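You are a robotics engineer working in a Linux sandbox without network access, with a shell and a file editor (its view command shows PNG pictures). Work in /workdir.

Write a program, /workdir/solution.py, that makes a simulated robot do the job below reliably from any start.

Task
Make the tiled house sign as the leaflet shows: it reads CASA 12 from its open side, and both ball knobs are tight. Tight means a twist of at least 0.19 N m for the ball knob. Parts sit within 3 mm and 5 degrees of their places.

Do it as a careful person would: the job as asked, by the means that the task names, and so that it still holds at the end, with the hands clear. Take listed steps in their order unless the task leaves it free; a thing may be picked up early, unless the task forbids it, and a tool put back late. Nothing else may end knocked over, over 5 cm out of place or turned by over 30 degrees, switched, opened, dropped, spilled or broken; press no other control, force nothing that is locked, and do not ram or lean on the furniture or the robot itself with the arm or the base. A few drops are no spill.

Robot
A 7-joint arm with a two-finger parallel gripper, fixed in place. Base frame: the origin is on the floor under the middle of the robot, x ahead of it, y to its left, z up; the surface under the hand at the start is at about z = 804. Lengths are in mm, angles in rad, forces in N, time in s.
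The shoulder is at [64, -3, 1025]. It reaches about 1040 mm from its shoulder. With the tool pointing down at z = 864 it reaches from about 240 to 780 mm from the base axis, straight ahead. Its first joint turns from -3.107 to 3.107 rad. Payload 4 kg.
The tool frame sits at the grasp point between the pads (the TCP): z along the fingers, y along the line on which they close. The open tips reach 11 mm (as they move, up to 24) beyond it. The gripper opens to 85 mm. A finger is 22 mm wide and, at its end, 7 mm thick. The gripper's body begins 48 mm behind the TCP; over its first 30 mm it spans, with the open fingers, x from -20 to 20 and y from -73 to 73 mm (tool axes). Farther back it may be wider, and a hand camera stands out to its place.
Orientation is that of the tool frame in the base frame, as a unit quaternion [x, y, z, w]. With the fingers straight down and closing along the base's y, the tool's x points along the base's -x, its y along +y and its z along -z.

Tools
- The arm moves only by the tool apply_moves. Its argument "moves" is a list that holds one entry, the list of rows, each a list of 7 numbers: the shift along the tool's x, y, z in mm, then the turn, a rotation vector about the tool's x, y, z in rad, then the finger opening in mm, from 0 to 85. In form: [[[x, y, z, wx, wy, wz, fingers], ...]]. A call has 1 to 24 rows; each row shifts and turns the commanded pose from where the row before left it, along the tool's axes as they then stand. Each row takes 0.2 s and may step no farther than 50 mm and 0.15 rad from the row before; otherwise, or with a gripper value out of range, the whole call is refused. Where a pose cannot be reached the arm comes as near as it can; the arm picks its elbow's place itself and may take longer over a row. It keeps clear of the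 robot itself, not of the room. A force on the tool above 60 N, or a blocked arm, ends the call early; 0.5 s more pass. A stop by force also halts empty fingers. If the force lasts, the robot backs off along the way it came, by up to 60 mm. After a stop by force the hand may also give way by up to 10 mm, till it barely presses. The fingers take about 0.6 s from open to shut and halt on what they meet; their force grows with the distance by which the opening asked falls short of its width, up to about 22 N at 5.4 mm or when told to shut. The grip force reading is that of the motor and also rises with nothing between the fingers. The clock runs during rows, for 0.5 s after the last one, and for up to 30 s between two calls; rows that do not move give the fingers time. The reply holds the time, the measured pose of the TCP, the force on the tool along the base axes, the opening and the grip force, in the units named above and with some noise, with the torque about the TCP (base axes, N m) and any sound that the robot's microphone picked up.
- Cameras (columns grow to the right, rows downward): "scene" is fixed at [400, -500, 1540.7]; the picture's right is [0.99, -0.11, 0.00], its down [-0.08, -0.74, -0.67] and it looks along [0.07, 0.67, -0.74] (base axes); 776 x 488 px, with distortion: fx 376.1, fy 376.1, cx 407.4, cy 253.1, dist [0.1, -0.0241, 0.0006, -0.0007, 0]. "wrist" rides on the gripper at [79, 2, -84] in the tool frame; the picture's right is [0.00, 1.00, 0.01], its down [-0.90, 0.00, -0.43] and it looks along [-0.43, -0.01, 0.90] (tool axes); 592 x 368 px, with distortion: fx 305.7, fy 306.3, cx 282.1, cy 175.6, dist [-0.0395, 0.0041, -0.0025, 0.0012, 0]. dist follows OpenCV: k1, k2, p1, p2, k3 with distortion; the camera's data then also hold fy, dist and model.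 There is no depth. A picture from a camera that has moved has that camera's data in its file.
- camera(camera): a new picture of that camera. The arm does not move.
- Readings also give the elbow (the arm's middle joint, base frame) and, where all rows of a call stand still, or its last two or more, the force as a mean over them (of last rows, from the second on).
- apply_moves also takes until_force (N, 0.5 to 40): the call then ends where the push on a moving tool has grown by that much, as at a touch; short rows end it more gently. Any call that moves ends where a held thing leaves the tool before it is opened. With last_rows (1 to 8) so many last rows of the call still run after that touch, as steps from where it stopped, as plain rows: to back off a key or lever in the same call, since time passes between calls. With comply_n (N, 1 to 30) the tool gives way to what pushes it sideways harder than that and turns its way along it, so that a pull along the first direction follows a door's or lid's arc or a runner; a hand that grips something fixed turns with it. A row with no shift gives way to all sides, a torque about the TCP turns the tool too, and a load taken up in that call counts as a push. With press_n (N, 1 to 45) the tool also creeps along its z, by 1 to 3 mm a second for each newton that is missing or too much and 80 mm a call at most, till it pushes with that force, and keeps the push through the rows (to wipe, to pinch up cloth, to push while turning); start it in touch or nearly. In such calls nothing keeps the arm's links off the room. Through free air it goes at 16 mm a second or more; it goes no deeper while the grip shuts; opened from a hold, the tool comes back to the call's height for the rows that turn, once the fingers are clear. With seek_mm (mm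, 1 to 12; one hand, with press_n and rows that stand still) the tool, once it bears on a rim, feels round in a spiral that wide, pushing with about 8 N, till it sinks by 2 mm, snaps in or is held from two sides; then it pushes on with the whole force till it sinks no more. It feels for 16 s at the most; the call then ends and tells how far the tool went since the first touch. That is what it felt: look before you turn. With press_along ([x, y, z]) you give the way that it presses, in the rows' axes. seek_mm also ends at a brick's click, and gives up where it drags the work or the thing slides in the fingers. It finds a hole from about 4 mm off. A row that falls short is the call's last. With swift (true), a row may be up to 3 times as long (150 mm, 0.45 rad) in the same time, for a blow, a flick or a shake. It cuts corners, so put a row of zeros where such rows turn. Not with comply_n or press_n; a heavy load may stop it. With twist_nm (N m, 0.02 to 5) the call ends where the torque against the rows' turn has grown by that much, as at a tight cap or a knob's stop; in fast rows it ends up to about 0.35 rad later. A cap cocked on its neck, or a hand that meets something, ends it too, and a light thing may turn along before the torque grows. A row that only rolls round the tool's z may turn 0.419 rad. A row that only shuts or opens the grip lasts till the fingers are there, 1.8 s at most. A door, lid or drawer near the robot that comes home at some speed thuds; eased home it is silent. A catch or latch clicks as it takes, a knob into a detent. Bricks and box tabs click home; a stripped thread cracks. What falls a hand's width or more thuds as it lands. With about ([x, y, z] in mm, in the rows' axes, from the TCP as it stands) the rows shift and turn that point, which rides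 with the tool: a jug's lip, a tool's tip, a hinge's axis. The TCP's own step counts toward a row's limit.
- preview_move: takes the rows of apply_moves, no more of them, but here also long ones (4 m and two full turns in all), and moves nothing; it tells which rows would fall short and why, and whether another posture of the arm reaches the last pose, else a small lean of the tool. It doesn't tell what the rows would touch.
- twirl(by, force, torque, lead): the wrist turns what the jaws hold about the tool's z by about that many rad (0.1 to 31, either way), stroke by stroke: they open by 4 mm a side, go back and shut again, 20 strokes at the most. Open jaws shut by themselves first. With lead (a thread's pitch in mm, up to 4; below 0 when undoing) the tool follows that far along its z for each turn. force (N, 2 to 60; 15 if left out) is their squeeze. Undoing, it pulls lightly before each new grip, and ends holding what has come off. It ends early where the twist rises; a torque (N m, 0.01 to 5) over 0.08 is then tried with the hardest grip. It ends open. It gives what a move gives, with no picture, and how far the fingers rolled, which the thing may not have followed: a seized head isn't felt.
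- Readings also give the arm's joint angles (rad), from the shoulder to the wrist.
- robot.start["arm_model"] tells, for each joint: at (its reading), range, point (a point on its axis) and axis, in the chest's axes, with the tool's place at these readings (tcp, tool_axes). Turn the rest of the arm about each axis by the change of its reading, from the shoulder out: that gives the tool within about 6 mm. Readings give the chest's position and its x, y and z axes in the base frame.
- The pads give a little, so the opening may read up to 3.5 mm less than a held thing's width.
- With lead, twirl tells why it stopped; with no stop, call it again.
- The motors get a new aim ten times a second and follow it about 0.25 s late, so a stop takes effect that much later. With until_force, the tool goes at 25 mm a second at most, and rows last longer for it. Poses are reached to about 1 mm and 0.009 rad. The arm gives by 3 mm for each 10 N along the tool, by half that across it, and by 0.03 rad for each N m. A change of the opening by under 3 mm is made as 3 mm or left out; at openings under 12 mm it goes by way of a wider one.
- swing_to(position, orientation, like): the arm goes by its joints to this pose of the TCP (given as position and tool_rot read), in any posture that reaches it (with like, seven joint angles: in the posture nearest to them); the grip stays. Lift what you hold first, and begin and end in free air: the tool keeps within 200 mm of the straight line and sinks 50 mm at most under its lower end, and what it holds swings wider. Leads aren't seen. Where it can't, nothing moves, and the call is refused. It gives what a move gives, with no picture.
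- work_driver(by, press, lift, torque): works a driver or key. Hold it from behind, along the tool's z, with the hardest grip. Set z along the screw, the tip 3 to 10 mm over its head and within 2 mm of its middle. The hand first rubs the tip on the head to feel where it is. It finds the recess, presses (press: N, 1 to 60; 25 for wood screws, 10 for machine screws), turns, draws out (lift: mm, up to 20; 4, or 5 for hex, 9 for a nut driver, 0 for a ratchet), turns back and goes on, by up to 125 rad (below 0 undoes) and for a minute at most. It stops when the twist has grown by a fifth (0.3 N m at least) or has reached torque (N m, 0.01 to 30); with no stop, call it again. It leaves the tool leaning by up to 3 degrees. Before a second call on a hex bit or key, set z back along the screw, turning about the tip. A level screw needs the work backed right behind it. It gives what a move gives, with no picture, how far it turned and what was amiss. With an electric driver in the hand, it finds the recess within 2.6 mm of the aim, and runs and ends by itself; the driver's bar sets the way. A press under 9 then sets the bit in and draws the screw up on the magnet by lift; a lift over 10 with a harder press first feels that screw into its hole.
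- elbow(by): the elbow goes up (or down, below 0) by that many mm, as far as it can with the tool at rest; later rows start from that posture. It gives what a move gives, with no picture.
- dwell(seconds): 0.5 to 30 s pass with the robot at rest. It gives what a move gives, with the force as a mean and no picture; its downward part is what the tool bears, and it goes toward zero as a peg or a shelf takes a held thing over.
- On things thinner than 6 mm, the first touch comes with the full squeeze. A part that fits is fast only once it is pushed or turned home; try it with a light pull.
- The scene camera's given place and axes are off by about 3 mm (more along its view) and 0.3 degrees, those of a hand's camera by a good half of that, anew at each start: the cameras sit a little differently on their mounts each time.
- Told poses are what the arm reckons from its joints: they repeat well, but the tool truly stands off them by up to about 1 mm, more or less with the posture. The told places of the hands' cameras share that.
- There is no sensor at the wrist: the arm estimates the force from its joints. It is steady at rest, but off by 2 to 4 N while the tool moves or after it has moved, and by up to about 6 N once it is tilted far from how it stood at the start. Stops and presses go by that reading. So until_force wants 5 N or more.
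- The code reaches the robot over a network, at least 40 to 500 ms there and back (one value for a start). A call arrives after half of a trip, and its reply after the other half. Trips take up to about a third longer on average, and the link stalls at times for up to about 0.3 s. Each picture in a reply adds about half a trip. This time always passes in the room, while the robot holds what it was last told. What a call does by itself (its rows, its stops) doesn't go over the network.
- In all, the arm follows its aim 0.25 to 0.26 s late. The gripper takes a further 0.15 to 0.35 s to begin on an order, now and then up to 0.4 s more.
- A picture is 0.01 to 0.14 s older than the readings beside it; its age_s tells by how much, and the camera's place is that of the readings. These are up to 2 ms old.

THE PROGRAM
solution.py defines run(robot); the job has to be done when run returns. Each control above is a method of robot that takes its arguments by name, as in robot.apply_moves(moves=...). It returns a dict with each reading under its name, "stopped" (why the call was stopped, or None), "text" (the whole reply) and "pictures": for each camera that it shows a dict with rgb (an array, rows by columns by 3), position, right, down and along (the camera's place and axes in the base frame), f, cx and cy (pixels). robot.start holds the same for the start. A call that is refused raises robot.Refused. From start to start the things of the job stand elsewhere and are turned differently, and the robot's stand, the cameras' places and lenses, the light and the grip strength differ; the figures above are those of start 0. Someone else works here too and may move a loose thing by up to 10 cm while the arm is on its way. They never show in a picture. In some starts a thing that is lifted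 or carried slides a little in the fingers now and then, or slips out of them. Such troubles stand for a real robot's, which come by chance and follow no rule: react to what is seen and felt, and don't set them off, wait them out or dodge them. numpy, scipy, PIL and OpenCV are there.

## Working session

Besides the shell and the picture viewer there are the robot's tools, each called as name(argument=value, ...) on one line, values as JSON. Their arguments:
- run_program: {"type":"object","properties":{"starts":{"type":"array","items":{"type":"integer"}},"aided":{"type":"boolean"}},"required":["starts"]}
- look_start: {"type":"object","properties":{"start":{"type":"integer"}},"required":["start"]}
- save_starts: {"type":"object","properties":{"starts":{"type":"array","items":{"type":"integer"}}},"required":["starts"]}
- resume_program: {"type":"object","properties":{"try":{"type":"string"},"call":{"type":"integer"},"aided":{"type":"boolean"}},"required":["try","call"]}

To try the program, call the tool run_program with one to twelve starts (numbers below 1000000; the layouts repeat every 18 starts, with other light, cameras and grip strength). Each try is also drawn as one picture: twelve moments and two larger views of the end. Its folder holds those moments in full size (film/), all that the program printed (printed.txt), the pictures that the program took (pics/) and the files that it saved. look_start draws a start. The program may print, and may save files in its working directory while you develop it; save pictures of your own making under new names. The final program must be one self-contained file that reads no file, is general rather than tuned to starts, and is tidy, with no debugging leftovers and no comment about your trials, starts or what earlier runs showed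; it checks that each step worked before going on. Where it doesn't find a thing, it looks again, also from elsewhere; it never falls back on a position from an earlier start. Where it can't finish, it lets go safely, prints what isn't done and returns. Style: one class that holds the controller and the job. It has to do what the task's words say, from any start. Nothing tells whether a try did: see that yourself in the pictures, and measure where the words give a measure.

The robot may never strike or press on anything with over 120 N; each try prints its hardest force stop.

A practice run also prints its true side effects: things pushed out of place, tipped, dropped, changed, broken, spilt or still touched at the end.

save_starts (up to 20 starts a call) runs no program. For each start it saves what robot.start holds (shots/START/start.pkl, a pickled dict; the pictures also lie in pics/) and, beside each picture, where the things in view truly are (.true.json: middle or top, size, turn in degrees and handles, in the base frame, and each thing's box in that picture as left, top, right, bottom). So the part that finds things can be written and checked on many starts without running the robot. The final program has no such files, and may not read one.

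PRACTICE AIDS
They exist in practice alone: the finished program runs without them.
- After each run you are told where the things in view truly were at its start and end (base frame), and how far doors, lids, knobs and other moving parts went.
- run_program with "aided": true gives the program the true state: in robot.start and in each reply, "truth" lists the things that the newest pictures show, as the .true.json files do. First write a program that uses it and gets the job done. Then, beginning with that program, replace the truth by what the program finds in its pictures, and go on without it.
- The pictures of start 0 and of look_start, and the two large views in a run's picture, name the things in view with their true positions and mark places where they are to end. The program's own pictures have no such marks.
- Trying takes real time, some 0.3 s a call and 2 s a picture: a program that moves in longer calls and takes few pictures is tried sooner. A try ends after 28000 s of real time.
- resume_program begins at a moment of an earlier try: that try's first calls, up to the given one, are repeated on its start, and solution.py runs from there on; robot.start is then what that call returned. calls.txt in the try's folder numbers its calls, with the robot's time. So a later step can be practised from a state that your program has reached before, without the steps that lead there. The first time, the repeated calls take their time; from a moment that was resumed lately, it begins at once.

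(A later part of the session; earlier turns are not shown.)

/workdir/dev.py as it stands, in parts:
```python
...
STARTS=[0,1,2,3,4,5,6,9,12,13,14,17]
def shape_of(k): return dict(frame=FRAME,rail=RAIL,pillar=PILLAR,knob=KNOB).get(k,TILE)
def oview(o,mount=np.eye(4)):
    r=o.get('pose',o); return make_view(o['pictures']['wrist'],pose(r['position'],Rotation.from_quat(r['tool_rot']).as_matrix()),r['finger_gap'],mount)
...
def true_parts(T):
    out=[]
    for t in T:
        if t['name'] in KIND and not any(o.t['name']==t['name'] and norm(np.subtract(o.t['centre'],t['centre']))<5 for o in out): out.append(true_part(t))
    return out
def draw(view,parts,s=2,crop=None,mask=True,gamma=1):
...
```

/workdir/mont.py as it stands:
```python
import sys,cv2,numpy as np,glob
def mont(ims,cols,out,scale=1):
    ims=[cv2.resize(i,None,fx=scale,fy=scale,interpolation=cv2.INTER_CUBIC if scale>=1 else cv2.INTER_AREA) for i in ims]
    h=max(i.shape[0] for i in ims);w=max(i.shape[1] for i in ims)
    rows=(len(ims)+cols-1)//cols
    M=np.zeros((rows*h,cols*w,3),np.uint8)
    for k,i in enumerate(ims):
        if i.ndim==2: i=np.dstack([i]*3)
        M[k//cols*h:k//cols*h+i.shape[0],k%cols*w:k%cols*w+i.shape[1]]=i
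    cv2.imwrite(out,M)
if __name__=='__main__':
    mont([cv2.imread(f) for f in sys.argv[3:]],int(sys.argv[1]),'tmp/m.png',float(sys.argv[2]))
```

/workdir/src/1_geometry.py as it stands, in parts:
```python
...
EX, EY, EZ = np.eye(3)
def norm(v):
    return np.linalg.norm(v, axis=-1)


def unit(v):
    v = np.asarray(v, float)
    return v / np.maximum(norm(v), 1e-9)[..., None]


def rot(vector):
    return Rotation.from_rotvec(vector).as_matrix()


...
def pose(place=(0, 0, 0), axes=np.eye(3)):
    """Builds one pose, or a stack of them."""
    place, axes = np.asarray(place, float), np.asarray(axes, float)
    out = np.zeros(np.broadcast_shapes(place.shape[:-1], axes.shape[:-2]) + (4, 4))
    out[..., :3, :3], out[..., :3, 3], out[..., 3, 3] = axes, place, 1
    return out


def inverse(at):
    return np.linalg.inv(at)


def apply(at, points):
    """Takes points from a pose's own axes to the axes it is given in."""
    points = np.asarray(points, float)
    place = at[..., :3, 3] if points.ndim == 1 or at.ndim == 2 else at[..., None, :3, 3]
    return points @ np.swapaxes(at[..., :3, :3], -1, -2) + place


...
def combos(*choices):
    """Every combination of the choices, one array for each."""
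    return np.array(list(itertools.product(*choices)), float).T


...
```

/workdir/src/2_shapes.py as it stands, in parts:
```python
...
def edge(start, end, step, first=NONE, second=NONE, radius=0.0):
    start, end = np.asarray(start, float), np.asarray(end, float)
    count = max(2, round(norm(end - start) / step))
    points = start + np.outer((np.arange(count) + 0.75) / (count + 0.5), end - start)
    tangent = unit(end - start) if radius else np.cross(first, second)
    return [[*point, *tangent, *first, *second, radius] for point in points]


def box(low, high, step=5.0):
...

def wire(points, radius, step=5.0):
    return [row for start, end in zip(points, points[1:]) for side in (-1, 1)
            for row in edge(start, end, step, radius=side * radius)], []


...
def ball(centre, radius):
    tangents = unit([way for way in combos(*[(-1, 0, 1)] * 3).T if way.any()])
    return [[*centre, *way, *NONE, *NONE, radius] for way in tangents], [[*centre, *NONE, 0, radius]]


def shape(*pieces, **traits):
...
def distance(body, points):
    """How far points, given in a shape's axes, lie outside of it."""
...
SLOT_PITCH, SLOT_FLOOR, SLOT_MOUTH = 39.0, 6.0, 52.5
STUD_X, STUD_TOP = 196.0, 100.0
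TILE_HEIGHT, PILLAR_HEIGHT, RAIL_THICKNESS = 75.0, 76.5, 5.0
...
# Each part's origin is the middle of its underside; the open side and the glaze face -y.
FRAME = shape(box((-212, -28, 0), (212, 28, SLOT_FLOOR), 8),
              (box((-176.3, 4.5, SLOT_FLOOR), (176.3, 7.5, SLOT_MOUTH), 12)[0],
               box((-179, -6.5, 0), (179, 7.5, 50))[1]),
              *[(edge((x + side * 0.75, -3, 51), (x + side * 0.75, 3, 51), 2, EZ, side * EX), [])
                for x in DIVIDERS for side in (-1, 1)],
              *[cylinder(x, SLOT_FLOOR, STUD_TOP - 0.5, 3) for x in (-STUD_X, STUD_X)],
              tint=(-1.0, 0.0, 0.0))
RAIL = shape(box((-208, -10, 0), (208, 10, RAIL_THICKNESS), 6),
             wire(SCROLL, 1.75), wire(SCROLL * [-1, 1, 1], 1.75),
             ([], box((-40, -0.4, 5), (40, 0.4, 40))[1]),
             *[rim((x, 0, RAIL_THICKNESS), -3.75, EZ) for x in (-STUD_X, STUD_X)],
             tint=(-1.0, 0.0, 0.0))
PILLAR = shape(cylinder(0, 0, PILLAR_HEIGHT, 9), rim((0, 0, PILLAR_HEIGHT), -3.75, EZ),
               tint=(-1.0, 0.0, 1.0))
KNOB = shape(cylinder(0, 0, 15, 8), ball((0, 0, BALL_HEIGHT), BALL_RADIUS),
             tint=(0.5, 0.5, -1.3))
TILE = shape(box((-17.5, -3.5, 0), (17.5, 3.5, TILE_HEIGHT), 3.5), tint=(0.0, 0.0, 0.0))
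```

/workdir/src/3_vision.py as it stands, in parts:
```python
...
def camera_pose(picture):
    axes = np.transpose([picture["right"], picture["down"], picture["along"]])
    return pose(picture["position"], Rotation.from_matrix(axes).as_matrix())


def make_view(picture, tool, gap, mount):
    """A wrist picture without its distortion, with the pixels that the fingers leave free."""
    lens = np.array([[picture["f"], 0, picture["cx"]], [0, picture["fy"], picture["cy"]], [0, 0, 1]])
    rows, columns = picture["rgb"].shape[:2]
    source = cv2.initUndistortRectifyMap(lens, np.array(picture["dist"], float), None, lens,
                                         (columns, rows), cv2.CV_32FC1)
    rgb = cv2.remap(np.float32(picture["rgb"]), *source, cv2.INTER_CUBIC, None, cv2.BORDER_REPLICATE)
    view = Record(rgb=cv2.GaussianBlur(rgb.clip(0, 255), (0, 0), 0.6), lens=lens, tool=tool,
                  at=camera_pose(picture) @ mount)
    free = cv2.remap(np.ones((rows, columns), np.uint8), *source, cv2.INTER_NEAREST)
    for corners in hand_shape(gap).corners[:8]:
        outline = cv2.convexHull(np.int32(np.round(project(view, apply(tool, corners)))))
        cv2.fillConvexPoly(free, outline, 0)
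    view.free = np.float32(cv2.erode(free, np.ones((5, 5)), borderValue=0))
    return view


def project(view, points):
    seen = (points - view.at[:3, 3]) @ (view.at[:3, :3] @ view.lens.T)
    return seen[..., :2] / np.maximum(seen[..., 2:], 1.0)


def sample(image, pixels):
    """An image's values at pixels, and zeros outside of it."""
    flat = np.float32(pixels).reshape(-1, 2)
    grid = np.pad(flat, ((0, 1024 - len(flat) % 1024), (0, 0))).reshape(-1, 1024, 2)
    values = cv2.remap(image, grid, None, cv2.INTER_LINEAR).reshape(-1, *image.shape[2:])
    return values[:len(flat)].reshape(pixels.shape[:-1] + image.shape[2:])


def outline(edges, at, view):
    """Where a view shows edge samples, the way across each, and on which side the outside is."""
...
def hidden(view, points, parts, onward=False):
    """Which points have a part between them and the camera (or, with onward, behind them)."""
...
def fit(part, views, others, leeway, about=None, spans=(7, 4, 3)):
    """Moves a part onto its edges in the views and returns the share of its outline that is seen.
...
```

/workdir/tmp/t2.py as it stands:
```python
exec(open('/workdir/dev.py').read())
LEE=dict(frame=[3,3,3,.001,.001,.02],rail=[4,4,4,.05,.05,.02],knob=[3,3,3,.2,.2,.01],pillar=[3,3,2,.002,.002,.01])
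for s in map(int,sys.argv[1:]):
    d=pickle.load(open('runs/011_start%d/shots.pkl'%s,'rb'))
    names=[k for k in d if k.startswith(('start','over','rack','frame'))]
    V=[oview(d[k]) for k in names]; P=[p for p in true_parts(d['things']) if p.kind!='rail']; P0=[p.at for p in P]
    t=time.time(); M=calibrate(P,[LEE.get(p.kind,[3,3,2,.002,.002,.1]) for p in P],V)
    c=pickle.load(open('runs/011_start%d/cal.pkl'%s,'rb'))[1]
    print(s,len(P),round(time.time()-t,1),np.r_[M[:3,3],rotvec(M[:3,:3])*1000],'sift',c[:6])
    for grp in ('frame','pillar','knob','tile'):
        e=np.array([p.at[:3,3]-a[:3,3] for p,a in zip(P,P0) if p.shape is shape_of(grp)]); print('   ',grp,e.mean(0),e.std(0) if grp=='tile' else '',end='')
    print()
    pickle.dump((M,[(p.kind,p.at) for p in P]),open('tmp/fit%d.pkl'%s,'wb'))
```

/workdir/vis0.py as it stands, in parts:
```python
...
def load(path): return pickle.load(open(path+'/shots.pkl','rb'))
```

```bash
cd /workdir && cat >> dev.py <<'E'
def dataset(s,cal=True):
    d=pickle.load(open('runs/011_start%d/shots.pkl'%s,'rb')); M,P=pickle.load(open('tmp/fit%d.pkl'%s,'rb'))
    return d,{k:oview(d[k],M if cal else np.eye(4)) for k in d if k!='things'},[Record(kind=k,at=a,shape=shape_of(k)) for k,a in P]
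E
cat > tmp/t3.py <<'E'
exec(open('/workdir/dev.py').read())
xs=np.arange(-22,22,.25)+.125; zs=np.arange(80,-5,-.25)-.125; G=np.stack(np.broadcast_arrays(xs[None],-3.5,zs[:,None]),-1)
acc={}; 
for s in STARTS:
    d,V,P=dataset(s)
    for p,q in zip(P,[q for q in true_parts(d['things']) if q.kind!='rail']):
        if p.shape is TILE and (abs(p.at[2,3]-q.at[2,3])>1.5 or q.t['tilt']): print(s,p.kind,q.t,p.at[:3,3])
        if p.shape is not TILE: continue
        for v in V.values():
            r=v.at[:3,3]-apply(p.at,[0,0,37]); w=(unit(r)@-p.at[:3,1])/norm(r)*300
            if w<.55: continue
            W=apply(p.at,G); uv=project(v,W); c=W[30:-30:20,25:-25:20].reshape(-1,3)
            if sample(v.free,uv).min()<1 or hidden(v,c,[o for o in P if o is not p]).any(): continue
            im=sample(v.rgb,uv); wh=np.percentile(im[60:-60,30:-30].reshape(-1,3),75,axis=0)
            acc.setdefault(p.kind,[]).append((w,im/wh))
ims=[];T={}
for k,l in acc.items():
    w=np.array([a for a,b in l])**4; T[k]=np.tensordot(w/w.sum(),np.array([b for a,b in l]),1); print(k,len(l))
    im=cv2.resize(np.uint8((T[k][...,::-1]*220).clip(0,255)),None,fx=1.5,fy=1.5)
    for z in range(0,80,10): cv2.line(im,(0,(80-z)*6),(12,(80-z)*6),(0,255,0))
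    for x in (-17.5,-10,0,10,17.5): cv2.line(im,(int((x+22)*6),0),(int((x+22)*6),25),(0,255,0))
    ims.append(im)
pickle.dump(T,open('tmp/faces.pkl','wb')); mont(ims,7,'tmp/m.png')
E
python3 tmp/t3.py
```

```text
1 A {'name': 'letter a tile', 'centre': [680.0, 369.0, 854.0], 'size': [35.0, 7.0, 75.0], 'yaw': -73.0, 'tilt': 0, 'foot_top_z': [817.0, 892.0]} [678.91 369.22 813.44]
1 2 {'name': 'number two tile', 'centre': [684.0, 313.0, 854.0], 'size': [35.0, 7.0, 75.0], 'yaw': 107.0, 'tilt': 0, 'foot_top_z': [817.0, 892.0]} [683.24 313.29 815.47]
1 C {'name': 'letter c tile', 'centre': [648.0, 440.0, 854.0], 'size': [35.0, 7.0, 75.0], 'yaw': -73.0, 'tilt': 0, 'foot_top_z': [817.0, 892.0]} [646.48 440.39 813.13]
6 S {'name': 'letter s tile', 'centre': [649.0, 419.0, 852.0], 'size': [35.0, 7.0, 75.0], 'yaw': -83.0, 'tilt': 0, 'foot_top_z': [814.0, 889.0]} [648.49 418.63 811.37]
9 lemon {'name': 'lemon tile', 'centre': [617.0, -240.0, 853.0], 'size': [35.0, 7.0, 75.0], 'yaw': -81.0, 'tilt': 0, 'foot_top_z': [816.0, 891.0]} [ 616.35 -239.72  814.02]
9 1 {'name': 'number one tile', 'centre': [631.0, -295.0, 853.0], 'size': [35.0, 7.0, 75.0], 'yaw': -94.0, 'tilt': 0, 'foot_top_z': [816.0, 891.0]} [ 629.76 -294.58  812.54]
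9 2 {'name': 'number two tile', 'centre': [541.0, 483.0, 853.0], 'size': [35.0, 7.0, 75.0], 'yaw': -69.0, 'tilt': 0, 'foot_top_z': [816.0, 891.0]} [539.87 483.21 813.63]
17 1 {'name': 'number one tile', 'centre': [566.0, -263.0, 855.0], 'size': [35.0, 7.0, 75.0], 'yaw': -107.0, 'tilt': 0, 'foot_top_z': [817.0, 892.0]} [ 566.35 -262.75  815.07]
17 flower {'name': 'flower tile', 'centre': [634.0, 431.0, 855.0], 'size': [35.0, 7.0, 75.0], 'yaw': -78.0, 'tilt': 0, 'foot_top_z': [817.0, 892.0]} [633.58 431.24 813.49]
S 13
lemon 29
1 13
A 29
flower 16
C 15
2 16
```

View /workdir/tmp/m.png

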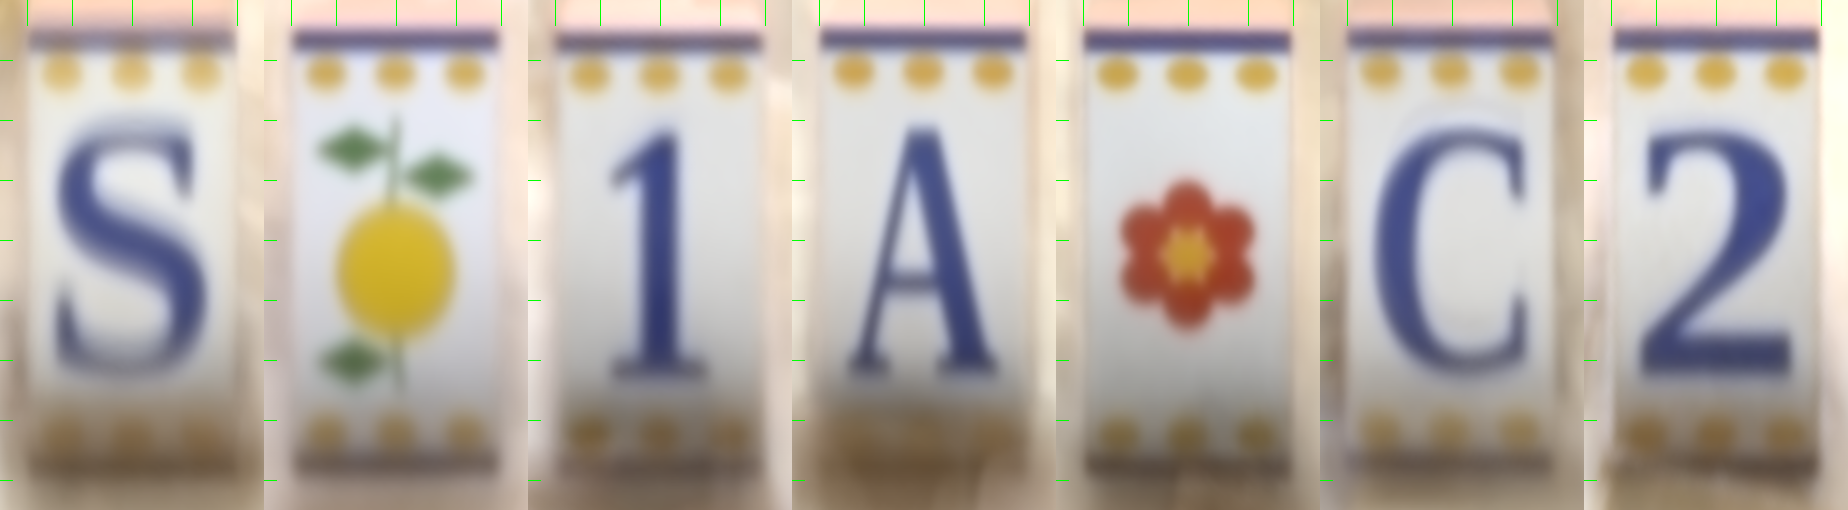

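```bash
cd /workdir && cat > tmp/t4.py <<'E'
import pickle,numpy as np,cv2
T=pickle.load(open('tmp/faces.pkl','rb'))
ink={'.':(1,1,1),'#':(.33,.36,.6),'+':(.66,.68,.8),'o':(.95,.78,.25),'*':(.72,.3,.22),'%':(.5,.62,.45)}
out=[]
for k in ['lemon','flower','C','A','S','1','2']:
    t=T[k][20:320,18:158]; wh=np.percentile(t[:,6:-6],90,axis=1); z=np.arange(300); ok=(z>48)&(z<245)
    wh=np.stack([np.polyval(np.polyfit(z[ok],wh[ok,c],3),z.clip(48,250)) for c in range(3)],1); t=t/wh[:,None]
    t=cv2.resize(np.float32(t),(14,30),interpolation=cv2.INTER_AREA)[:24]; rows=[]
    for r,row in enumerate(t):
        allowed={'lemon':'.o%','flower':'.o*'}.get(k,'.#+')
        rows.append(''.join(min(allowed,key=lambda c:np.sum((np.array(ink[c])-p)**2)) for p in row))
    out.append(rows[6:])
for r in zip(*out): print(' '.join(r))
E
python3 tmp/t4.py | tee tmp/art.txt
```

```text
.............. .............. ......+++..... ......++...... ....+++++++... .......+...... ....++++......
..%%%%%....... .............. ....++++++++.. .....+##...... ...++++++++... ......+#...... ..+#+++##+....
..%%%%%..%.... .............. ...+##+..+++.. .....+##+..... ..+#++..++#... ....++##+..... ..+#+..+##+...
........%%%%.. .............. ...##+....++.. .....+##+..... ..+#+....++... ....+###+..... ..++....###+..
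........%%%... ......oo...... ..+##......+.. .....++#+..... ..+#+.....+... ....++##+..... ..++....+##+..
......o....... .....o**o..... ..+##......... .....++##..... ..+##+........ .....+##+..... ........+##+..
.....oooo..... ...********... ..##+......... ....++.##+.... ..+###+++..... .....+##+..... ........###+..
....oooooo.... ...***oo***... ..##+......... ....++.+#+.... ..++####++.... .....+##+..... .......+###+..
...oooooooo... ...**oooo**... ..##+......... ....+..+#+.... ...++#####+... .....+##+..... .......+##+...
...oooooooo... ...**oooo**... ..##+......... ....+..+##.... ....+++####+.. .....+##+..... ......+##+....
...oooooooo... ...***oo***... ..##+......... ...+#++###.... ......+++##+.. .....+##+..... .....++#+.....
...oooooooo... ...********... ..+#+......... ...+++++##+... ..+......+##.. .....+##+..... .....+#+......
....oooooo.... .....o**o..... ..+##......+.. ...++...##+... ..+......+#+.. .....+##+..... ....+#+.......
....oooooo.... ......oo...... ..+##+.....+.. ...+....+#+... ..++.....+#+.. .....+##+..... ...+#+........
.....ooo...... .............. ...+#+....++.. ...+....+##... ..++....++#+.. .....+##+..... ..+##+++++++..
...%%%........ .............. ....+#++++++.. ..++....+##+.. ..+++++++++... .....+##+..... ..##########..
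..%%%%........ .............. .....+++++++.. ..+++...++++.. ...+++++++.... ....++##++.... ..+++++####+..
....%......... .............. .............. ..+++......... .............. ....++++++.... .......++.+...
```

```bash
cd /workdir && python3 - <<'E'
import re
p='src/2_shapes.py'; s=open(p).read()
s=s.replace("    tangent = unit(end - start) if radius else np.cross(first, second)\n","    tangent = unit(end - start) if np.array_equal(first, second) else np.cross(first, second)\n")
s=s.replace("TILE = shape(box((-17.5, -3.5, 0), (17.5, 3.5, TILE_HEIGHT), 3.5), tint=(0.0, 0.0, 0.0))","TILE = shape(box((-17.5, -3.5, 0), (17.5, 3.5, TILE_HEIGHT), 3.5),\n             (edge((-16, -3.5, 71.3), (16, -3.5, 71.3), 3.5, -EY, -EY), []),\n             tint=(0.0, 0.0, 0.0))")
open(p,'w').write(s)
p='tmp/t2.py'; s=open(p).read()
s=s.replace("[3,3,2,.002,.002,.1]","[3,3,.3,.002,.002,.1]")
open(p,'w').write(s)
p='tmp/t4.py'; s=open(p).read()
s=s.replace("'#':(.33,.36,.6),'+':(.66,.68,.8)","'#':(.38,.41,.63),'+':(.66,.68,.8)").replace("'.':(1,1,1)","'.':(.94,.94,.96)")
open(p,'w').write(s)
E
export OMP_NUM_THREADS=1; (python3 tmp/t2.py 0 1 2 3 4 5 > tmp/c1.txt & python3 tmp/t2.py 6 9 12 13 14 17 > tmp/c2.txt; wait); cat tmp/c1.txt tmp/c2.txt | grep -o "tile.*"; python3 tmp/t3.py | cut -c1-20;  python3 tmp/t4.py | tee tmp/art.txt
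```

```text
tile [ 0.27 -0.76 -0.01] [0.23 0.33 0.17]
tile [-0.5   0.2  -0.19] [0.24 0.22 0.15]
tile [-0.11  0.23  0.2 ] [0.5  0.25 0.07]
tile [-0.19 -0.24  0.01] [0.34 0.39 0.13]
tile [-0.02 -0.5  -0.17] [0.53 0.51 0.11]
tile [-0.05  0.07 -0.02] [0.31 0.41 0.11]
tile [-0.24 -0.03  0.1 ] [0.18 0.2  0.14]
tile [-0.15  0.21 -0.08] [0.36 0.26 0.39]
tile [-0.06 -0.05 -0.04] [0.24 0.29 0.06]
tile [ 0.05  0.01 -0.15] [0.31 0.35 0.07]
tile [-0.07 -0.2   0.15] [0.29 0.4  0.15]
tile [ 0.36 -0.06 -0.04] [0.28 0.35 0.19]
S 13
lemon 29
1 13
A 31
flower 17
C 15
2 16
.............. .............. ......+++..... ......+....... ......++...... .............. .....++.......
..%%%%........ .............. ....+##+++#+.. ......##...... ...++++++#+... ......+#...... ..+##+###+....
..%%%%%....... .............. ...+##+...++.. .....+##+..... ..+##+..++#... .....+##...... ..+#+..+###...
........%%%%.. .............. ...##+.....+.. .....+##+..... ..+#+....+#... ....+###...... ..+#....###+..
........%%%... ......oo...... ..+##......+.. .....++#+..... ..##+.....+... .....+##...... ..++....+##+..
.............. .....o**o..... ..+##......... .....++##..... ..###......... .....+##...... ........+##+..
.....oooo..... ...********... ..##+......... ....++.##..... ..+###++...... .....+##...... ........###+..
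....oooooo.... ...***oo***... ..##+......... ....++.##+.... ..+#####++.... .....+##...... ........###...
...ooooooo.... ...**oooo**... ..##+......... ....+..+#+.... ...+######+... .....+##...... .......+##+...
...oooooooo... ...**ooo***... ..##+......... ....+..+##.... ....++#####+.. .....+##...... ......+##+....
...oooooooo... ...***oo***... ..##+......... ....#++###.... .......+###+.. .....+##...... ......##+.....
...oooooooo... ...********... ..###......... ...+++++##+... .........###.. .....+##...... .....##+......
....oooooo.... .....o**o..... ..+##......+.. ...++...##+... ..+......+##.. .....+##+..... ....+#+.......
....oooooo.... ......oo...... ...##+.....+.. ...+....+#+... ..+......+#+.. .....+##...... ...+#+........
......oo...... .............. ...+##....++.. ...+....+##... ..#+.....+#+.. .....+##+..... ..+##+++++++..
...%%%........ .............. ....+##+++++.. ..+#....+##+.. ..+#+++++#+... .....+##+..... ..##########..
..%%%%........ .............. .....++++++... ..+#+...+##+.. ..++++++++.... ....+####+.... ..+########+..
....%......... .............. .............. ..++.......... .............. ....++++++.... ..............
```

```bash
cd /workdir && python3 - <<'E'
art=open('tmp/art.txt').read().rstrip('\n')
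head=[' '.join([r]*7) for r in ('#'*14,'+'*14,'.ooo..oo..ooo.','.oo...oo...oo.','.'*14,'.'*14)]
p='src/2_shapes.py'; s=open(p).read().rstrip('\n')+'\n'
s+='''
# The upper four fifths of each glazed face, in cells of 2.5 mm.
DESIGNS = ["lemon", "flower", "C", "A", "S", "1", "2"]
INKS = {".": (1, 1, 1), "#": (0.36, 0.39, 0.62), "+": (0.66, 0.68, 0.8),
        "o": (0.95, 0.8, 0.35), "*": (0.72, 0.33, 0.25), "%": (0.5, 0.62, 0.45)}
GLAZE = np.log([[INKS[cell] for cell in row] for row in """
'''+'\n'.join(head)+'\n'+art+'''
""".split()]).reshape(24, len(DESIGNS), 14, 3).transpose(1, 0, 2, 3)
GLAZE_POINTS = combos(73.75 - 2.5 * np.arange(24), [-3.5], 2.5 * np.arange(14) - 16.25)[::-1].T

SHAPES = {"frame": FRAME, "rail": RAIL, "pillar": PILLAR, "knob": KNOB, **dict.fromkeys(DESIGNS, TILE)}


'''
open(p,'w').write(s)
p='src/3_vision.py'; s=open(p).read()
s=s.replace('''    view = Record(rgb=cv2.GaussianBlur(rgb.clip(0, 255), (0, 0), 0.6), lens=lens, tool=tool,
                  at=camera_pose(picture) @ mount)
''','''    rgb = cv2.GaussianBlur(rgb.clip(0, 255), (0, 0), 0.6)
    view = Record(rgb=rgb, soft=cv2.GaussianBlur(np.log(rgb + 12), (0, 0), 1.0), lens=lens,
                  at=camera_pose(picture) @ mount)
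''')
s+='''def contrast(body, poses, views, width, stride):
    """How well each pose's outline has the part's colour inside it and another one outside."""
    total, count = 0.0, 0.0
    edges = body.edges[np.random.default_rng(0).permutation(len(body.edges))[::stride]]
    for view in views:
        middle = apply(inverse(view.at), apply(poses, body.middle))
        shown = (np.abs(middle[:, :2]) < middle[:, 2:] * [1, 0.6] + body.half.max()).all(1)
        line = outline(edges, poses[shown], view)
        which, place = np.nonzero(line.side)
        points = line.points[which, place]
        outward = line.across[which, place] * line.side[which, place, None] * width
        image = np.dstack([view.soft @ np.float32(body.tint), view.free])
        inner, outer = (sample(image, project(view, points + way)) for way in (-outward, outward))
        weight = (inner[:, 1] * outer[:, 1] > 0.99) * 300 / norm(points - view.at[:3, 3])
        which = np.flatnonzero(shown)[which]
        total += np.bincount(which, weight * np.tanh((inner[:, 0] - outer[:, 0]) / 0.35), len(poses))
        count += np.bincount(which, weight, len(poses))
    return total / (count + 0.15 * len(edges))


def likeness(poses, views, stride=1):
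    """How much the face of a tile at each pose looks like each design, in its two best views."""
    points = GLAZE_POINTS.reshape(24, 14, 3)[::stride, stride // 2::stride].reshape(-1, 3)
    blur = 0.3 * stride + 0.25
    designs = ndimage.gaussian_filter(GLAZE, (0, 1.3 * blur, blur, 0))[:, ::stride, stride // 2::stride]
    shading = np.linalg.qr(np.kron(np.vander(points[:, 2], 2), np.eye(3)))[0].astype(np.float32)

    def pattern(colours):
        colours = np.float32(colours).reshape(len(colours), len(shading))
        colours = colours - colours @ shading @ shading.T
        return colours / np.sqrt((colours ** 2).sum(1, keepdims=True) + 0.04 ** 2 * len(shading))

    scores = np.zeros((2, len(poses), len(DESIGNS)), np.float32)
    for view in views:
        middle = apply(poses, TILE.middle)
        shown = (unit(middle - view.at[:3, 3]) * poses[:, :3, 1]).sum(1) > 0.2
        shown &= sample(view.free, project(view, middle)) > 0.5
        cameras = np.float32(view.lens @ inverse(view.at)[:3] @ poses[shown])
        seen = np.float32(np.c_[points, np.ones(len(points))]) @ np.swapaxes(cameras, 1, 2)
        score = pattern(sample(view.soft, seen[..., :2] / seen[..., 2:])) @ pattern(designs).T
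        scores[:, shown] = np.sort([*scores[:, shown], score], axis=0)[1:]
    return scores[1] + 0.4 * np.maximum(scores[0] - 0.4, 0)


def resting_poses(body, area, levels, tips, count, rng):
    """Random poses of a part that rests in an area, tipped by one of some angles about its x."""
    upsets = rot(np.outer(np.radians(tips), EX))
    depths = (np.abs(body.edges[:, 12]) - upsets[:, 2] @ (body.edges[:, :3] - body.middle).T).max(1)
    choice = rng.integers(len(tips), size=count)
    axes = rot(np.outer(rng.uniform(-np.pi, np.pi, count), EZ)) @ upsets[choice]
    middles = np.c_[rng.uniform(*area, (count, 2)), rng.choice(levels, count) + depths[choice]]
    return pose(middles - axes @ body.middle, axes)


def best_apart(body, poses, scores, count):
    """The best-scoring poses that differ from each other."""
    order = np.argsort(-scores)[:3000]
    marks = apply(poses[order], body.middle + np.diag(body.half) * body.keyed)
    chosen, left = [], np.ones(len(order), bool)
    while left.any() and len(chosen) < count:
        chosen.append(left.argmax())
        left &= norm(marks - marks[chosen[-1]]).max(1) > 14
    return order[chosen]


def search(body, poses, views, rng, lean, count=12):
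    """Refines rough guesses at a part's pose by keeping and shaking the best of them."""
    arms = np.hypot(np.roll(body.half, 1), np.roll(body.half, 2))
    for spread, kept in ((4, 8), (3, 4), (2.5, 2), (2, 1), (1.5, 1), (1, 1), (0.7, 1), (0, 1)):
        if body is TILE:
            scores = likeness(poses, views, 2 if spread > 2.5 else 1).max(1)
        else:
            stride = max(1, len(body.edges) // (60 if spread > 2.5 else 250))
            scores = contrast(body, poses, views, max(spread + 1, 2), stride)
        best = best_apart(body, poses, scores, kept * count)
        if not spread:
            return poses[best], scores[best]
        poses = np.repeat(poses[best], 60, axis=0)
        noise = rng.normal(size=(len(poses), 6)) * spread * np.tile(np.linspace(0, 1.3, 60), len(best))[:, None]
        axes = poses[:, :3, :3]
        shift = np.einsum("nij,nj->ni", axes, noise[:, :3] * (1 + body.half / 50)) * [1, 1, 0.5]
        axes = rot(np.einsum("nij,nj->ni", axes, noise[:, 3:] / arms) * [lean, lean, 1]) @ axes
        poses = pose(apply(poses, body.middle) + shift - axes @ body.middle, axes)


'''
open(p,'w').write(s)
p='src/2_shapes.py'; s=open(p).read()
s=s.replace("(-STUD_X, STUD_X)],\n              tint=(-1.0, 0.0, 0.0))","(-STUD_X, STUD_X)],\n              tint=(-1.0, 0.0, 0.0), keyed=(1, 0, 0))")
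s=s.replace("(-STUD_X, STUD_X)],\n             tint=(-1.0, 0.0, 0.0))","(-STUD_X, STUD_X)],\n             tint=(-1.0, 0.0, 0.0), keyed=(1, 0, 1))")
s=s.replace("tint=(-1.0, 0.0, 1.0))","tint=(-1.0, 0.0, 1.0), keyed=(0, 0, 1))").replace("tint=(0.5, 0.5, -1.3))","tint=(0.5, 0.5, -1.3), keyed=(0, 0, 1))").replace("tint=(0.0, 0.0, 0.0))","tint=(0.0, 0.0, 0.0), keyed=(1, 0, 1))")
open(p,'w').write(s)
E
cat > tmp/t5.py <<'E'
exec(open('/workdir/dev.py').read())
what=sys.argv[1].split(',')
for s in map(int,sys.argv[2:]):
    d,VV,P=dataset(s,False); z=[p for p in P if p.kind=='frame'][0].at[2,3]; P+=[p for p in true_parts(d['things']) if p.kind=='rail']
    rng=np.random.default_rng(0); area=([230,-600],[850,700])
    for grp,levels,tips,n,lean in (('frame',np.arange(-12,13,3),[0],30000,0),('rail',np.arange(0,21,2),[0,0,100,-100],60000,1),('pillar',[0,8,8],[0],25000,0),('knob',[0,8],[80,90,0],40000,.5),('tile',[8],[0],400000,0)):
        if grp not in what: continue
        V=[v for k,v in VV.items() if k.startswith(('start','over') if grp=='frame' else ('start','over','rack','frame'))]
        S=shape_of(grp); t=time.time()
        Q,sc=search(S,resting_poses(S,area,z+np.array(levels),tips,n,rng),V,rng,lean,24 if grp=='tile' else 8)
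        T=[p for p in P if p.shape is S]; out=[]; got=[]
        for q,c in zip(Q,sc):
            m=apply(q,S.middle)
            if any(norm(m-g)<(25 if grp not in('frame','rail') else 100) for g in got): continue
            got.append(m); e=[norm((m-(apply(p.at,S.middle) if grp!='rail' else p.t['centre']))) for p in T]; p=T[np.argmin(e)]
            ang=np.degrees(np.arccos(np.clip(q[:3,2]@p.at[:3,2] if grp in('knob','rail') else q[:3,0]@p.at[:3,0],-1,1))) if grp!='pillar' else 0
            nm=''
            if grp=='tile':
                l=likeness(q[None],V)[0]; nm=DESIGNS[l.argmax()][0]+('' if DESIGNS[l.argmax()]==p.kind or min(e)>15 else '!!')
            out.append('%s%.2f'%(nm and nm+':',c)+('(%.0f,%.0f)'%(min(e),ang) if min(e)<15 else 'X'))
        print(s,grp,'%.0fs'%(time.time()-t),*out[:len(T)+2])
E
cat > par.sh <<'E'
#!/bin/bash
# par.sh script arg : runs on the dataset's starts in two halves
export OMP_NUM_THREADS=1 OPENBLAS_NUM_THREADS=1; (python3 "$@" 0 1 2 3 4 5 > tmp/c1.txt 2>&1 & python3 "$@" 6 9 12 13 14 17 > tmp/c2.txt 2>&1; wait); cat tmp/c1.txt tmp/c2.txt
E
chmod +x par.sh; ./par.sh tmp/t5.py frame,rail,pillar,knob,tile | sort -s -k2,2
```

```text
0 frame 4s 0.45(6,179)
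1 frame 4s 0.46(6,179)
2 frame 4s 0.42(2,179)
3 frame 4s 0.46(4,180)
4 frame 4s 0.45(8,179)
5 frame 4s 0.41(9,180)
6 frame 5s 0.43(14,0)
9 frame 4s 0.41(5,179)
12 frame 4s 0.40(7,179) 0.34X
13 frame 4s 0.41(10,179)
14 frame 4s 0.40(6,180)
17 frame 4s 0.47(12,179)
0 knob 4s 0.74(2,7) 0.66(1,2)
1 knob 4s 0.75(2,5) 0.71(0,4) 0.50X
2 knob 4s 0.76(6,144) 0.67(6,51) 0.59X
3 knob 5s 0.63(2,19) 0.63(1,3)
4 knob 4s 0.76(1,10) 0.72(1,8)
5 knob 4s 0.67(1,1) 0.61(3,155) 0.51X
6 knob 4s 0.78(4,168) 0.67(2,13) 0.49X
9 knob 4s 0.67(3,8) 0.65(11,100)
12 knob 4s 0.72(9,95) 0.67(6,75)
13 knob 4s 0.72(4,16) 0.60(3,7)
14 knob 5s 0.51(4,10) 0.51(3,2)
17 knob 4s 0.66(2,13) 0.61(5,23)
0 pillar 3s 0.51(7,0) 0.48(2,0) 0.32X 0.24X
1 pillar 3s 0.55(4,0) 0.51(3,0) 0.24X 0.20X
2 pillar 3s 0.64(7,0) 0.61(7,0) 0.24X 0.24X
3 pillar 4s 0.54(6,0) 0.40(7,0) 0.18X 0.17X
4 pillar 4s 0.53(6,0) 0.40(4,0) 0.22X 0.19X
5 pillar 4s 0.53(9,0) 0.53(6,0) 0.22X 0.19X
6 pillar 3s 0.60(5,0) 0.52(5,0) 0.24X 0.23X
9 pillar 3s 0.50(5,0) 0.50(5,0) 0.30X 0.20X
12 pillar 3s 0.62(6,0) 0.58(4,0) 0.25X 0.23X
13 pillar 3s 0.54(5,0) 0.51(3,0) 0.20X 0.19X
14 pillar 4s 0.50(7,0) 0.46(3,0) 0.19X 0.16X
17 pillar 4s 0.65(6,0) 0.65(5,0) 0.23X 0.21X
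0 rail 19s 0.61(4,4)
1 rail 18s 0.57(3,4)
2 rail 19s 0.57(2,2)
3 rail 19s 0.57(2,0)
4 rail 19s 0.60(3,4)
5 rail 18s 0.58(2,2)
6 rail 19s 0.43(10,16)
9 rail 18s 0.46(4,3)
12 rail 17s 0.55(5,1)
13 rail 19s 0.50X
14 rail 19s 0.57(3,2)
17 rail 19s 0.53(1,2)
0 tile 4s 1:1.14(1,2) A:1.14(2,1) f:1.14(2,0) l:1.12(1,2) A:1.09(2,0) l:1.08(1,0) C:1.05(2,2) f:0.73X f:0.72X 1:0.72X f:0.71X
1 tile 5s f:1.15(2,1) C:1.13(2,0) A:1.12(2,1) A:1.12(2,2) S:1.12(6,1) l:1.11(2,2) 1:1.08(2,2) l:0.86(2,0) 1:0.85X 1:0.75X 1:0.73X
2 tile 4s A:1.13(1,1) C:1.13(2,1) l:1.11(1,1) f:1.11(1,1) 1:1.10(2,3) A:1.07(2,1) 2:1.02(1,0) l:1.00(1,1) f:0.75X f:0.73X f:0.71X
3 tile 5s f:1.14(2,1) A:1.09(1,0) 1:1.08(1,1) 2:1.07(2,2) C:1.06(2,1) S:1.05(2,2) A:1.02(3,1) l:0.95(1,2) 1:0.77X 1:0.75X 1:0.74X
4 tile 4s 2:1.17(0,1) A:1.13(1,2) l:1.12(1,0) S:1.12(0,1) l:1.12(2,1) C:1.12(1,1) f:1.10(1,1) A:1.07(1,0) 1:1.01(1,1) f:0.75X 1:0.71X
5 tile 5s l:1.08(3,0) A:1.08(2,2) A:1.08(3,2) 1:1.07(3,1) C:1.05(3,0) S:1.04(2,1) 2:1.02(3,0) l:0.91(2,1) f:0.77X f:0.74X f:0.73X
6 tile 5s 2:1.15(2,1) S:1.14(2,0) A:1.14(2,1) 1:1.09(3,1) l:1.09(5,2) C:1.05(3,0) A:1.05(2,0) f:0.75X f:0.75X f:0.72X f:0.72X
9 tile 5s f:1.10(4,1) 1:1.09(1,1) S:1.09(3,1) l:1.05(1,3) l:1.05(2,0) 2:1.02(1,1) A:1.00(1,2) A:0.93(1,1) 1:0.76X f:0.75X f:0.72X
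12 tile 4s f:1.13(3,1) C:1.12(2,3) l:1.10(2,1) l:1.09(2,3) 2:1.08(2,2) A:1.08(2,1) A:1.06(2,3) 1:0.83X 1:0.74X 1:0.74X 1:0.73X
13 tile 5s 1:1.07(3,0) 2:1.07(2,0) A:1.02(3,1) l:1.00(2,1) S:0.98(3,0) l:0.98(3,0) A:0.85(3,4) 1:0.74X f:0.74X f:0.72X f:0.72X
14 tile 5s f:1.14(3,1) S:1.12(2,2) 1:1.11(2,3) 2:1.10(2,2) A:1.03(4,4) C:1.02(3,4) l:1.00(3,1) 1:0.82X 1:0.79X 1:0.79X 1:0.77X
17 tile 5s f:1.17(2,1) 1:1.11(2,3) A:1.11(1,2) S:1.08(2,0) A:1.07(2,1) 2:1.07(1,0) l:1.06(3,1) l:1.05(2,0) C:0.87(2,1) 1:0.77X f:0.74X
```

```bash
cd /workdir && cat > tmp/t6.py <<'E'
exec(open('/workdir/dev.py').read())
ims=[]
for s in [2,5,6,12,14,17]:
    d,VV,P=dataset(s)
    for p in P:
        if p.kind!='knob': continue
        c=apply(p.at,KNOB.middle); V=sorted([v for v in VV.values() if sample(v.free,project(v,c))>.9],key=lambda v:norm(v.at[:3,3]-c))
        for v in (V[0],V[2],V[-2]):
            k=int(round(norm(v.at[:3,3]-c)/110)); ims.append(draw(v,P,k,(c,160,160),False))
            m=v.soft@np.float32(KNOB.tint); w=Record(**vars(v)); w.rgb=np.dstack([((m-np.median(m))*100+80).clip(0,255)]*3); ims.append(draw(w,[],k,(c,160,160),False))
mont(ims,12,'tmp/m.png')
E
python3 tmp/t6.py
```

```text
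(no output)
```

View /workdir/tmp/m.png

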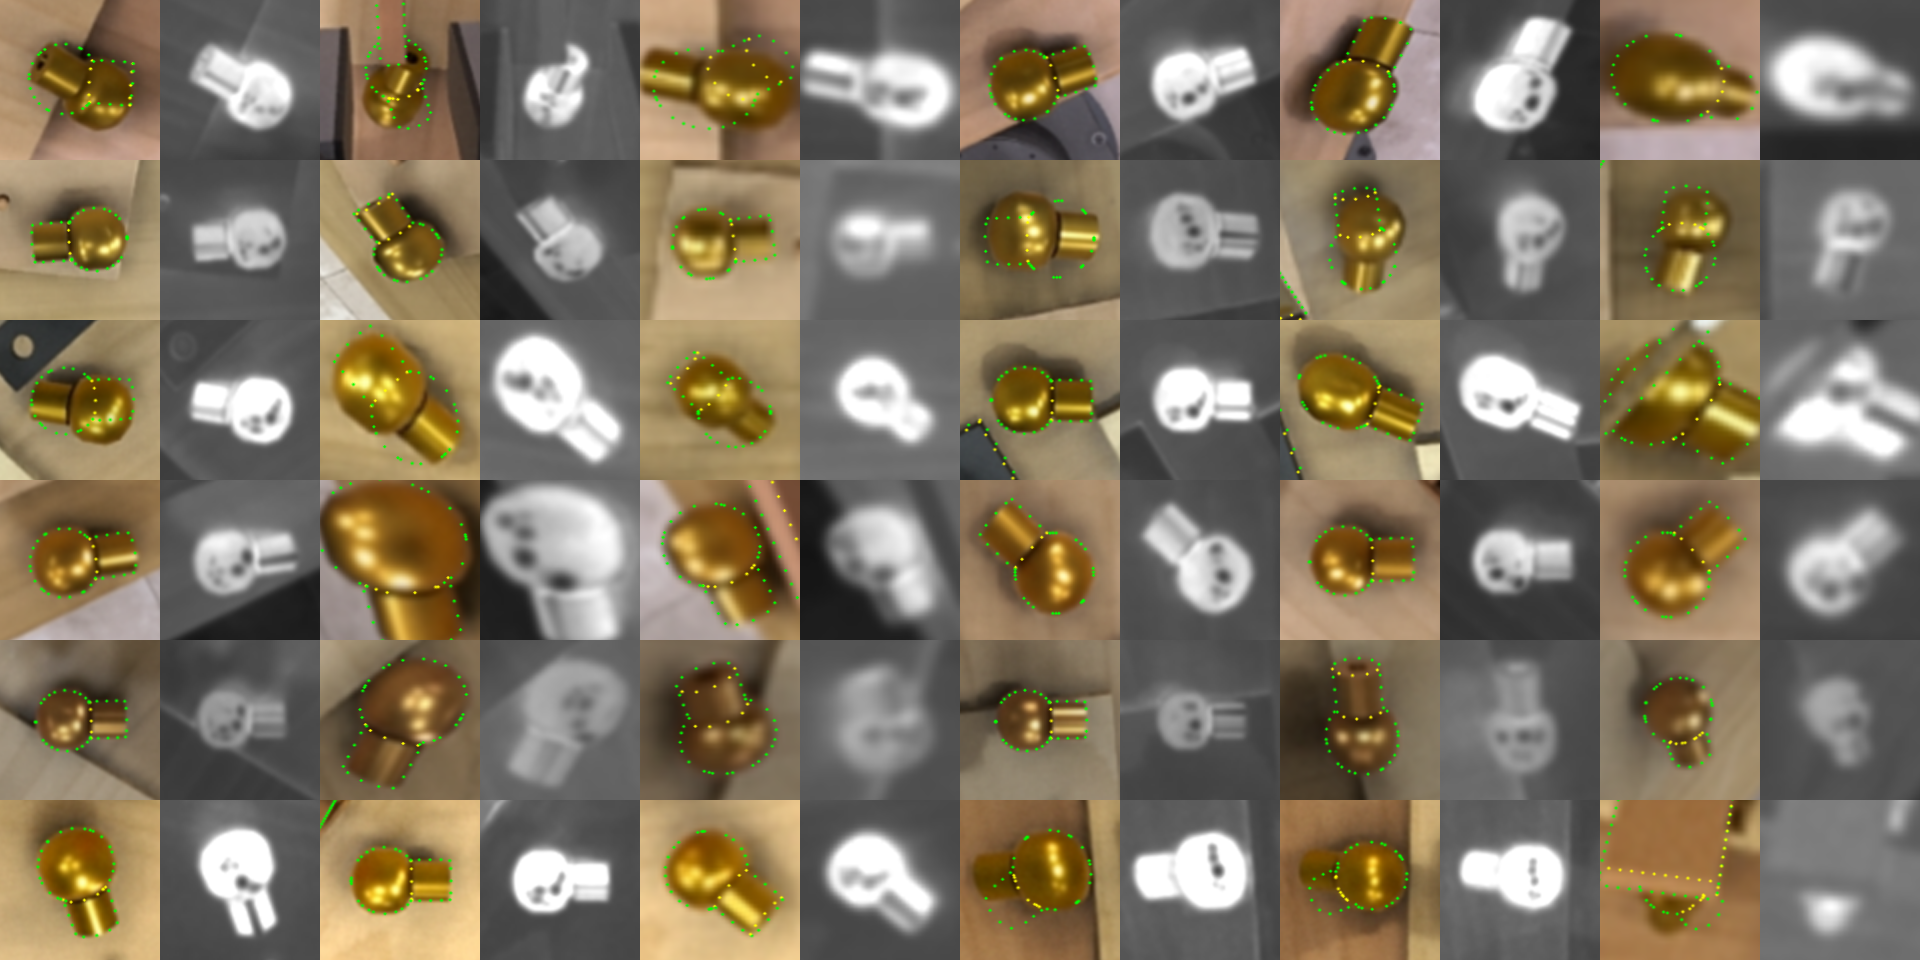

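```bash
cd /workdir && python3 - <<'E'
p='src/2_shapes.py'; s=open(p).read()
s=s.replace("    count = max(2, round(norm(end - start) / step))\n","    count = max(2, round(min(norm(end - start), 4 * norm(end - start) ** 0.6) / step))\n")
s=s.replace("(212, 28, SLOT_FLOOR), 8)","(212, 28, SLOT_FLOOR), 3)").replace("SLOT_MOUTH), 12)[0]","SLOT_MOUTH), 6)[0]").replace("RAIL_THICKNESS), 6)","RAIL_THICKNESS), 2.5)").replace("TILE_HEIGHT), 3.5)","TILE_HEIGHT), 3)")
s=s.replace("def wire(points, radius, step=5.0)","def wire(points, radius, step=4.0)")
s=s.replace("    tangents = unit([way for way in combos(*[(-1, 0, 1)] * 3).T if way.any()])\n","    heights, angles = np.linspace(-0.98, 0.98, 36), 2.4 * np.arange(36)\n    tangents = np.c_[np.sqrt(1 - heights ** 2)[:, None] * np.c_[np.cos(angles), np.sin(angles)], heights]\n")
open(p,'w').write(s)
p='src/3_vision.py'; s=open(p).read()
s=s.replace("max(spread + 1, 2), stride)","max(1.25 * spread, 1.2), stride)").replace("* [1, 1, 0.5]","* [1, 1, 0.5 if lean else 0.15]")
s=s.replace("[:3000]","[:20000]")
s+='''def overlaps(part, others):
    core = apply(part.at, part.shape.middle + np.outer([-0.5, 0, 0.5], part.shape.half * [1, 0, 1]))
    return any(distance(other.shape, apply(inverse(other.at), core)).min() < 4 for other in others)


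def detect(body, guesses, views, known, rng, lean, count):
    """The parts of one shape that the views show near the guesses, the surest first."""
    found = []
    for at, score in zip(*search(body, guesses, views, rng, lean, count)):
        part = Record(shape=body, at=at, score=score)
        if score < (0.6 if body is TILE else 0.12) or overlaps(part, known + found):
            continue
        turn = 4 / norm(body.half)
        part.support = fit(part, views, known + found, [4, 4, 3 if lean else 0.5] + [0.001 + 0.1 * lean] * 2 + [turn],
                           pose(apply(at, body.middle)))
        if not overlaps(part, known + found):
            found.append(part)
    return found


'''
open(p,'w').write(s)
E
cat > tmp/t5.py <<'E'
exec(open('/workdir/dev.py').read())
what=sys.argv[1].split(',')
for s in map(int,sys.argv[2:]):
    d,VV,P=dataset(s,False); F=[p for p in P if p.kind=='frame'][0].at; z=F[2,3]; P+=[p for p in true_parts(d['things']) if p.kind=='rail']
    rng=np.random.default_rng(0); area=([230,-600],[850,700]); known=[]
    for grp,levels,tips,n,lean in (('frame',np.arange(-12,13,3),[0],30000,.02),('pillar',[0,8,8],[0],25000,0),('knob',[0,8],[80,90,0],40000,.5),('rail',np.arange(0,21,2),[0,0,100,-100],40000,1),('tile',[8],[0],1200000,0)):
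        if grp not in what: continue
        V=[v for k,v in VV.items() if k.startswith(('start','over') if grp=='frame' else ('start','over','rack','frame'))]
        S=shape_of(grp); t=time.time()
        if grp=='rail': G=resting_poses(S,(F[:2,3]-[320,200],F[:2,3]+[0,200]),z+np.array(levels),tips,n,rng)
        else: G=resting_poses(S,area,z+np.array(levels),tips,n,rng)
        Q=detect(S,G,V,known,rng,lean,30 if grp=='tile' else 8)
        T=[p for p in P if p.shape is S]; out=[]; known+=Q[:len(T)]
        for f in Q:
            q=f.at; m=apply(q,S.middle)
            e=[norm((m-(apply(p.at,S.middle) if grp!='rail' else p.t['centre']))) for p in T]; p=T[np.argmin(e)]
            ang=np.degrees(np.arccos(np.clip(q[2,2] if grp in('knob','rail') else q[:3,0]@p.at[:3,0],-1,1))) if grp!='pillar' else 0
            nm=''
            if grp=='tile':
                l=likeness(q[None],V)[0]; nm=DESIGNS[l.argmax()][0]+('' if DESIGNS[l.argmax()]==p.kind or min(e)>15 else '!!'); f.score=l.max()
            out.append('%s%.0f/%.0f'%(nm and nm+':',100*f.score,100*f.support)+('X' if min(e)>15 else '' if grp=='tile' and min(e)<3 else '(%.0f,%.0f)'%(min(e),ang)))
        print(s,grp,'%.0fs'%(time.time()-t),*out[:len(T)+2])
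    pickle.dump([([k for k in SHAPES if SHAPES[k] is p.shape][0],p.at) for p in known],open('tmp/det%d.pkl'%s,'wb'))
E
./par.sh tmp/t5.py frame,rail,pillar,knob,tile | sort -s -k2,2
```

```text
0 frame 4s 33/81(2,180)
1 frame 4s 44/81(2,0)
2 frame 4s 38/65(1,180)
3 frame 4s 39/79(1,180)
4 frame 4s 38/80(0,180)
5 frame 4s 38/64(3,180)
6 frame 5s 41/73(3,0)
9 frame 4s 34/75(2,180)
12 frame 4s 36/71(1,180)
13 frame 4s 34/80(3,180)
14 frame 4s 34/75(3,180)
17 frame 4s 39/78(3,180)
0 knob 5s 72/76(2,88) 62/64(2,91)
1 knob 6s 67/75(2,89) 62/75(1,87)
2 knob 6s 71/75(2,79) 62/63(3,82) 48/54X
3 knob 6s 57/62(0,97) 50/57(2,84)
4 knob 6s 70/80(1,89) 52/60(9,64)
5 knob 5s 56/67(2,84) 48/55(5,83)
6 knob 5s 72/66(2,78) 65/65(2,87)
9 knob 5s 53/60(1,93) 47/52(8,86) 45/44X
12 knob 5s 64/64(2,90) 56/66(10,67)
13 knob 6s 57/61(3,74) 49/58(2,92)
14 knob 6s 38/47(3,90) 37/54(3,92)
17 knob 5s 56/50(10,14) 52/49(5,89)
0 pillar 3s 39/65(2,0) 35/54(5,0) 17/26X 17/22X
1 pillar 4s 39/61(4,0) 37/60(4,0) 14/22X 14/25X
2 pillar 4s 48/52(7,0) 48/56(6,0) 17/26X 16/26X
3 pillar 3s 38/49(4,0) 29/47(4,0)
4 pillar 4s 34/62(0,0) 29/67(3,0) 15/33X 14/30X
5 pillar 3s 40/39(6,0) 40/40(7,0) 17/25X 14/20X
6 pillar 3s 46/46(5,0) 38/50(5,0) 19/38X 18/33X
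9 pillar 3s 35/51(5,0) 34/53(4,0) 14/21X
12 pillar 3s 47/50(5,0) 42/46(7,0) 18/22X 17/25X
13 pillar 4s 39/48(4,0) 36/48(5,0) 14/22X
14 pillar 3s 37/47(4,0) 32/48(6,0) 13/23X
17 pillar 4s 50/49(5,0) 49/54(4,0) 18/26X 14/23X
0 rail 18s 51/73(4,3)
1 rail 17s 45/76(3,4)
2 rail 18s 47/67(2,1)
3 rail 18s 46/62(2,0)
4 rail 18s 52/75(1,4)
5 rail 18s 47/62(3,1)
6 rail 18s 32/62(4,9)
9 rail 18s 37/67(2,3)
12 rail 17s 46/57(4,1)
13 rail 18s 46/60(3,91)
14 rail 19s 46/65(3,1)
17 rail 17s 40/49(2,1)
0 tile 13s A:108/66 f:112/68 1:109/68 l:106/69 A:108/67 l:108/70 C:103/62 S:77/62 f:58/25X A:39/20X f:49/22X
1 tile 15s f:109/67 A:106/60 C:106/50 S:99/57 A:99/63 l:109/67 1:103/73 l:84/66 A:50/19X 2:78/53 1:49/30X
2 tile 14s C:101/65 A:109/59 l:110/65 f:107/59 1:103/54 A:98/59 2:101/53 l:99/67 S:81/48 f:69/31X 1:41/24X
3 tile 16s f:105/60 A:82/60 1:106/58 2:86/59 C:74/61 S:80/54 A:69/62 l:91/61 l:82/61 1:59/23X 1:45/25X
4 tile 14s 2:116/65 A:113/71 C:111/60 l:111/65 l:111/63 S:111/76 f:108/65 A:107/72 1:100/74 f:66/29X 1:66/12X
5 tile 16s A:107/56 1!!:61/54 1:106/55(3,0) l:106/47(3,1) S:102/54 C:105/52 2:100/46 f:96/49 l:91/55 l:49/28X f:65/29X
6 tile 14s 2:81/59 S:100/51 l:86/57 A:111/50(4,2) 1:103/62 C:94/46 A:103/55 f:71/31X f:38/24X f:63/30X f:63/30X
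9 tile 15s f:109/54 1:105/38 S:108/58 l:102/53 l:100/54 2:98/48 A:98/59 A:93/60 C:89/62 f:58/23X f:57/16X
12 tile 15s f:110/49 C:74/58 l:77/52 l:102/57 2:91/45 A:104/45 A:104/56 S:88/49 1:88/51 1:77/20X 1:61/22X
13 tile 16s 2:92/51 1:107/58 A:100/64 l:91/43 C:97/52 S:97/49 l:97/63 A:84/46 f:73/45 f:64/21X 1:66/7X
14 tile 18s f:80/57 S:66/49 1:57/52 2:52/52 A:103/50 l:102/52 A:101/47 C:96/49 l:98/48 1:76/26X C:57/18X
17 tile 14s f:109/50 A:110/57 1:108/53 S:105/55 2:105/68 A:102/58 l:102/64 l:104/72 C:85/61 1:49/19X f:69/26X
```

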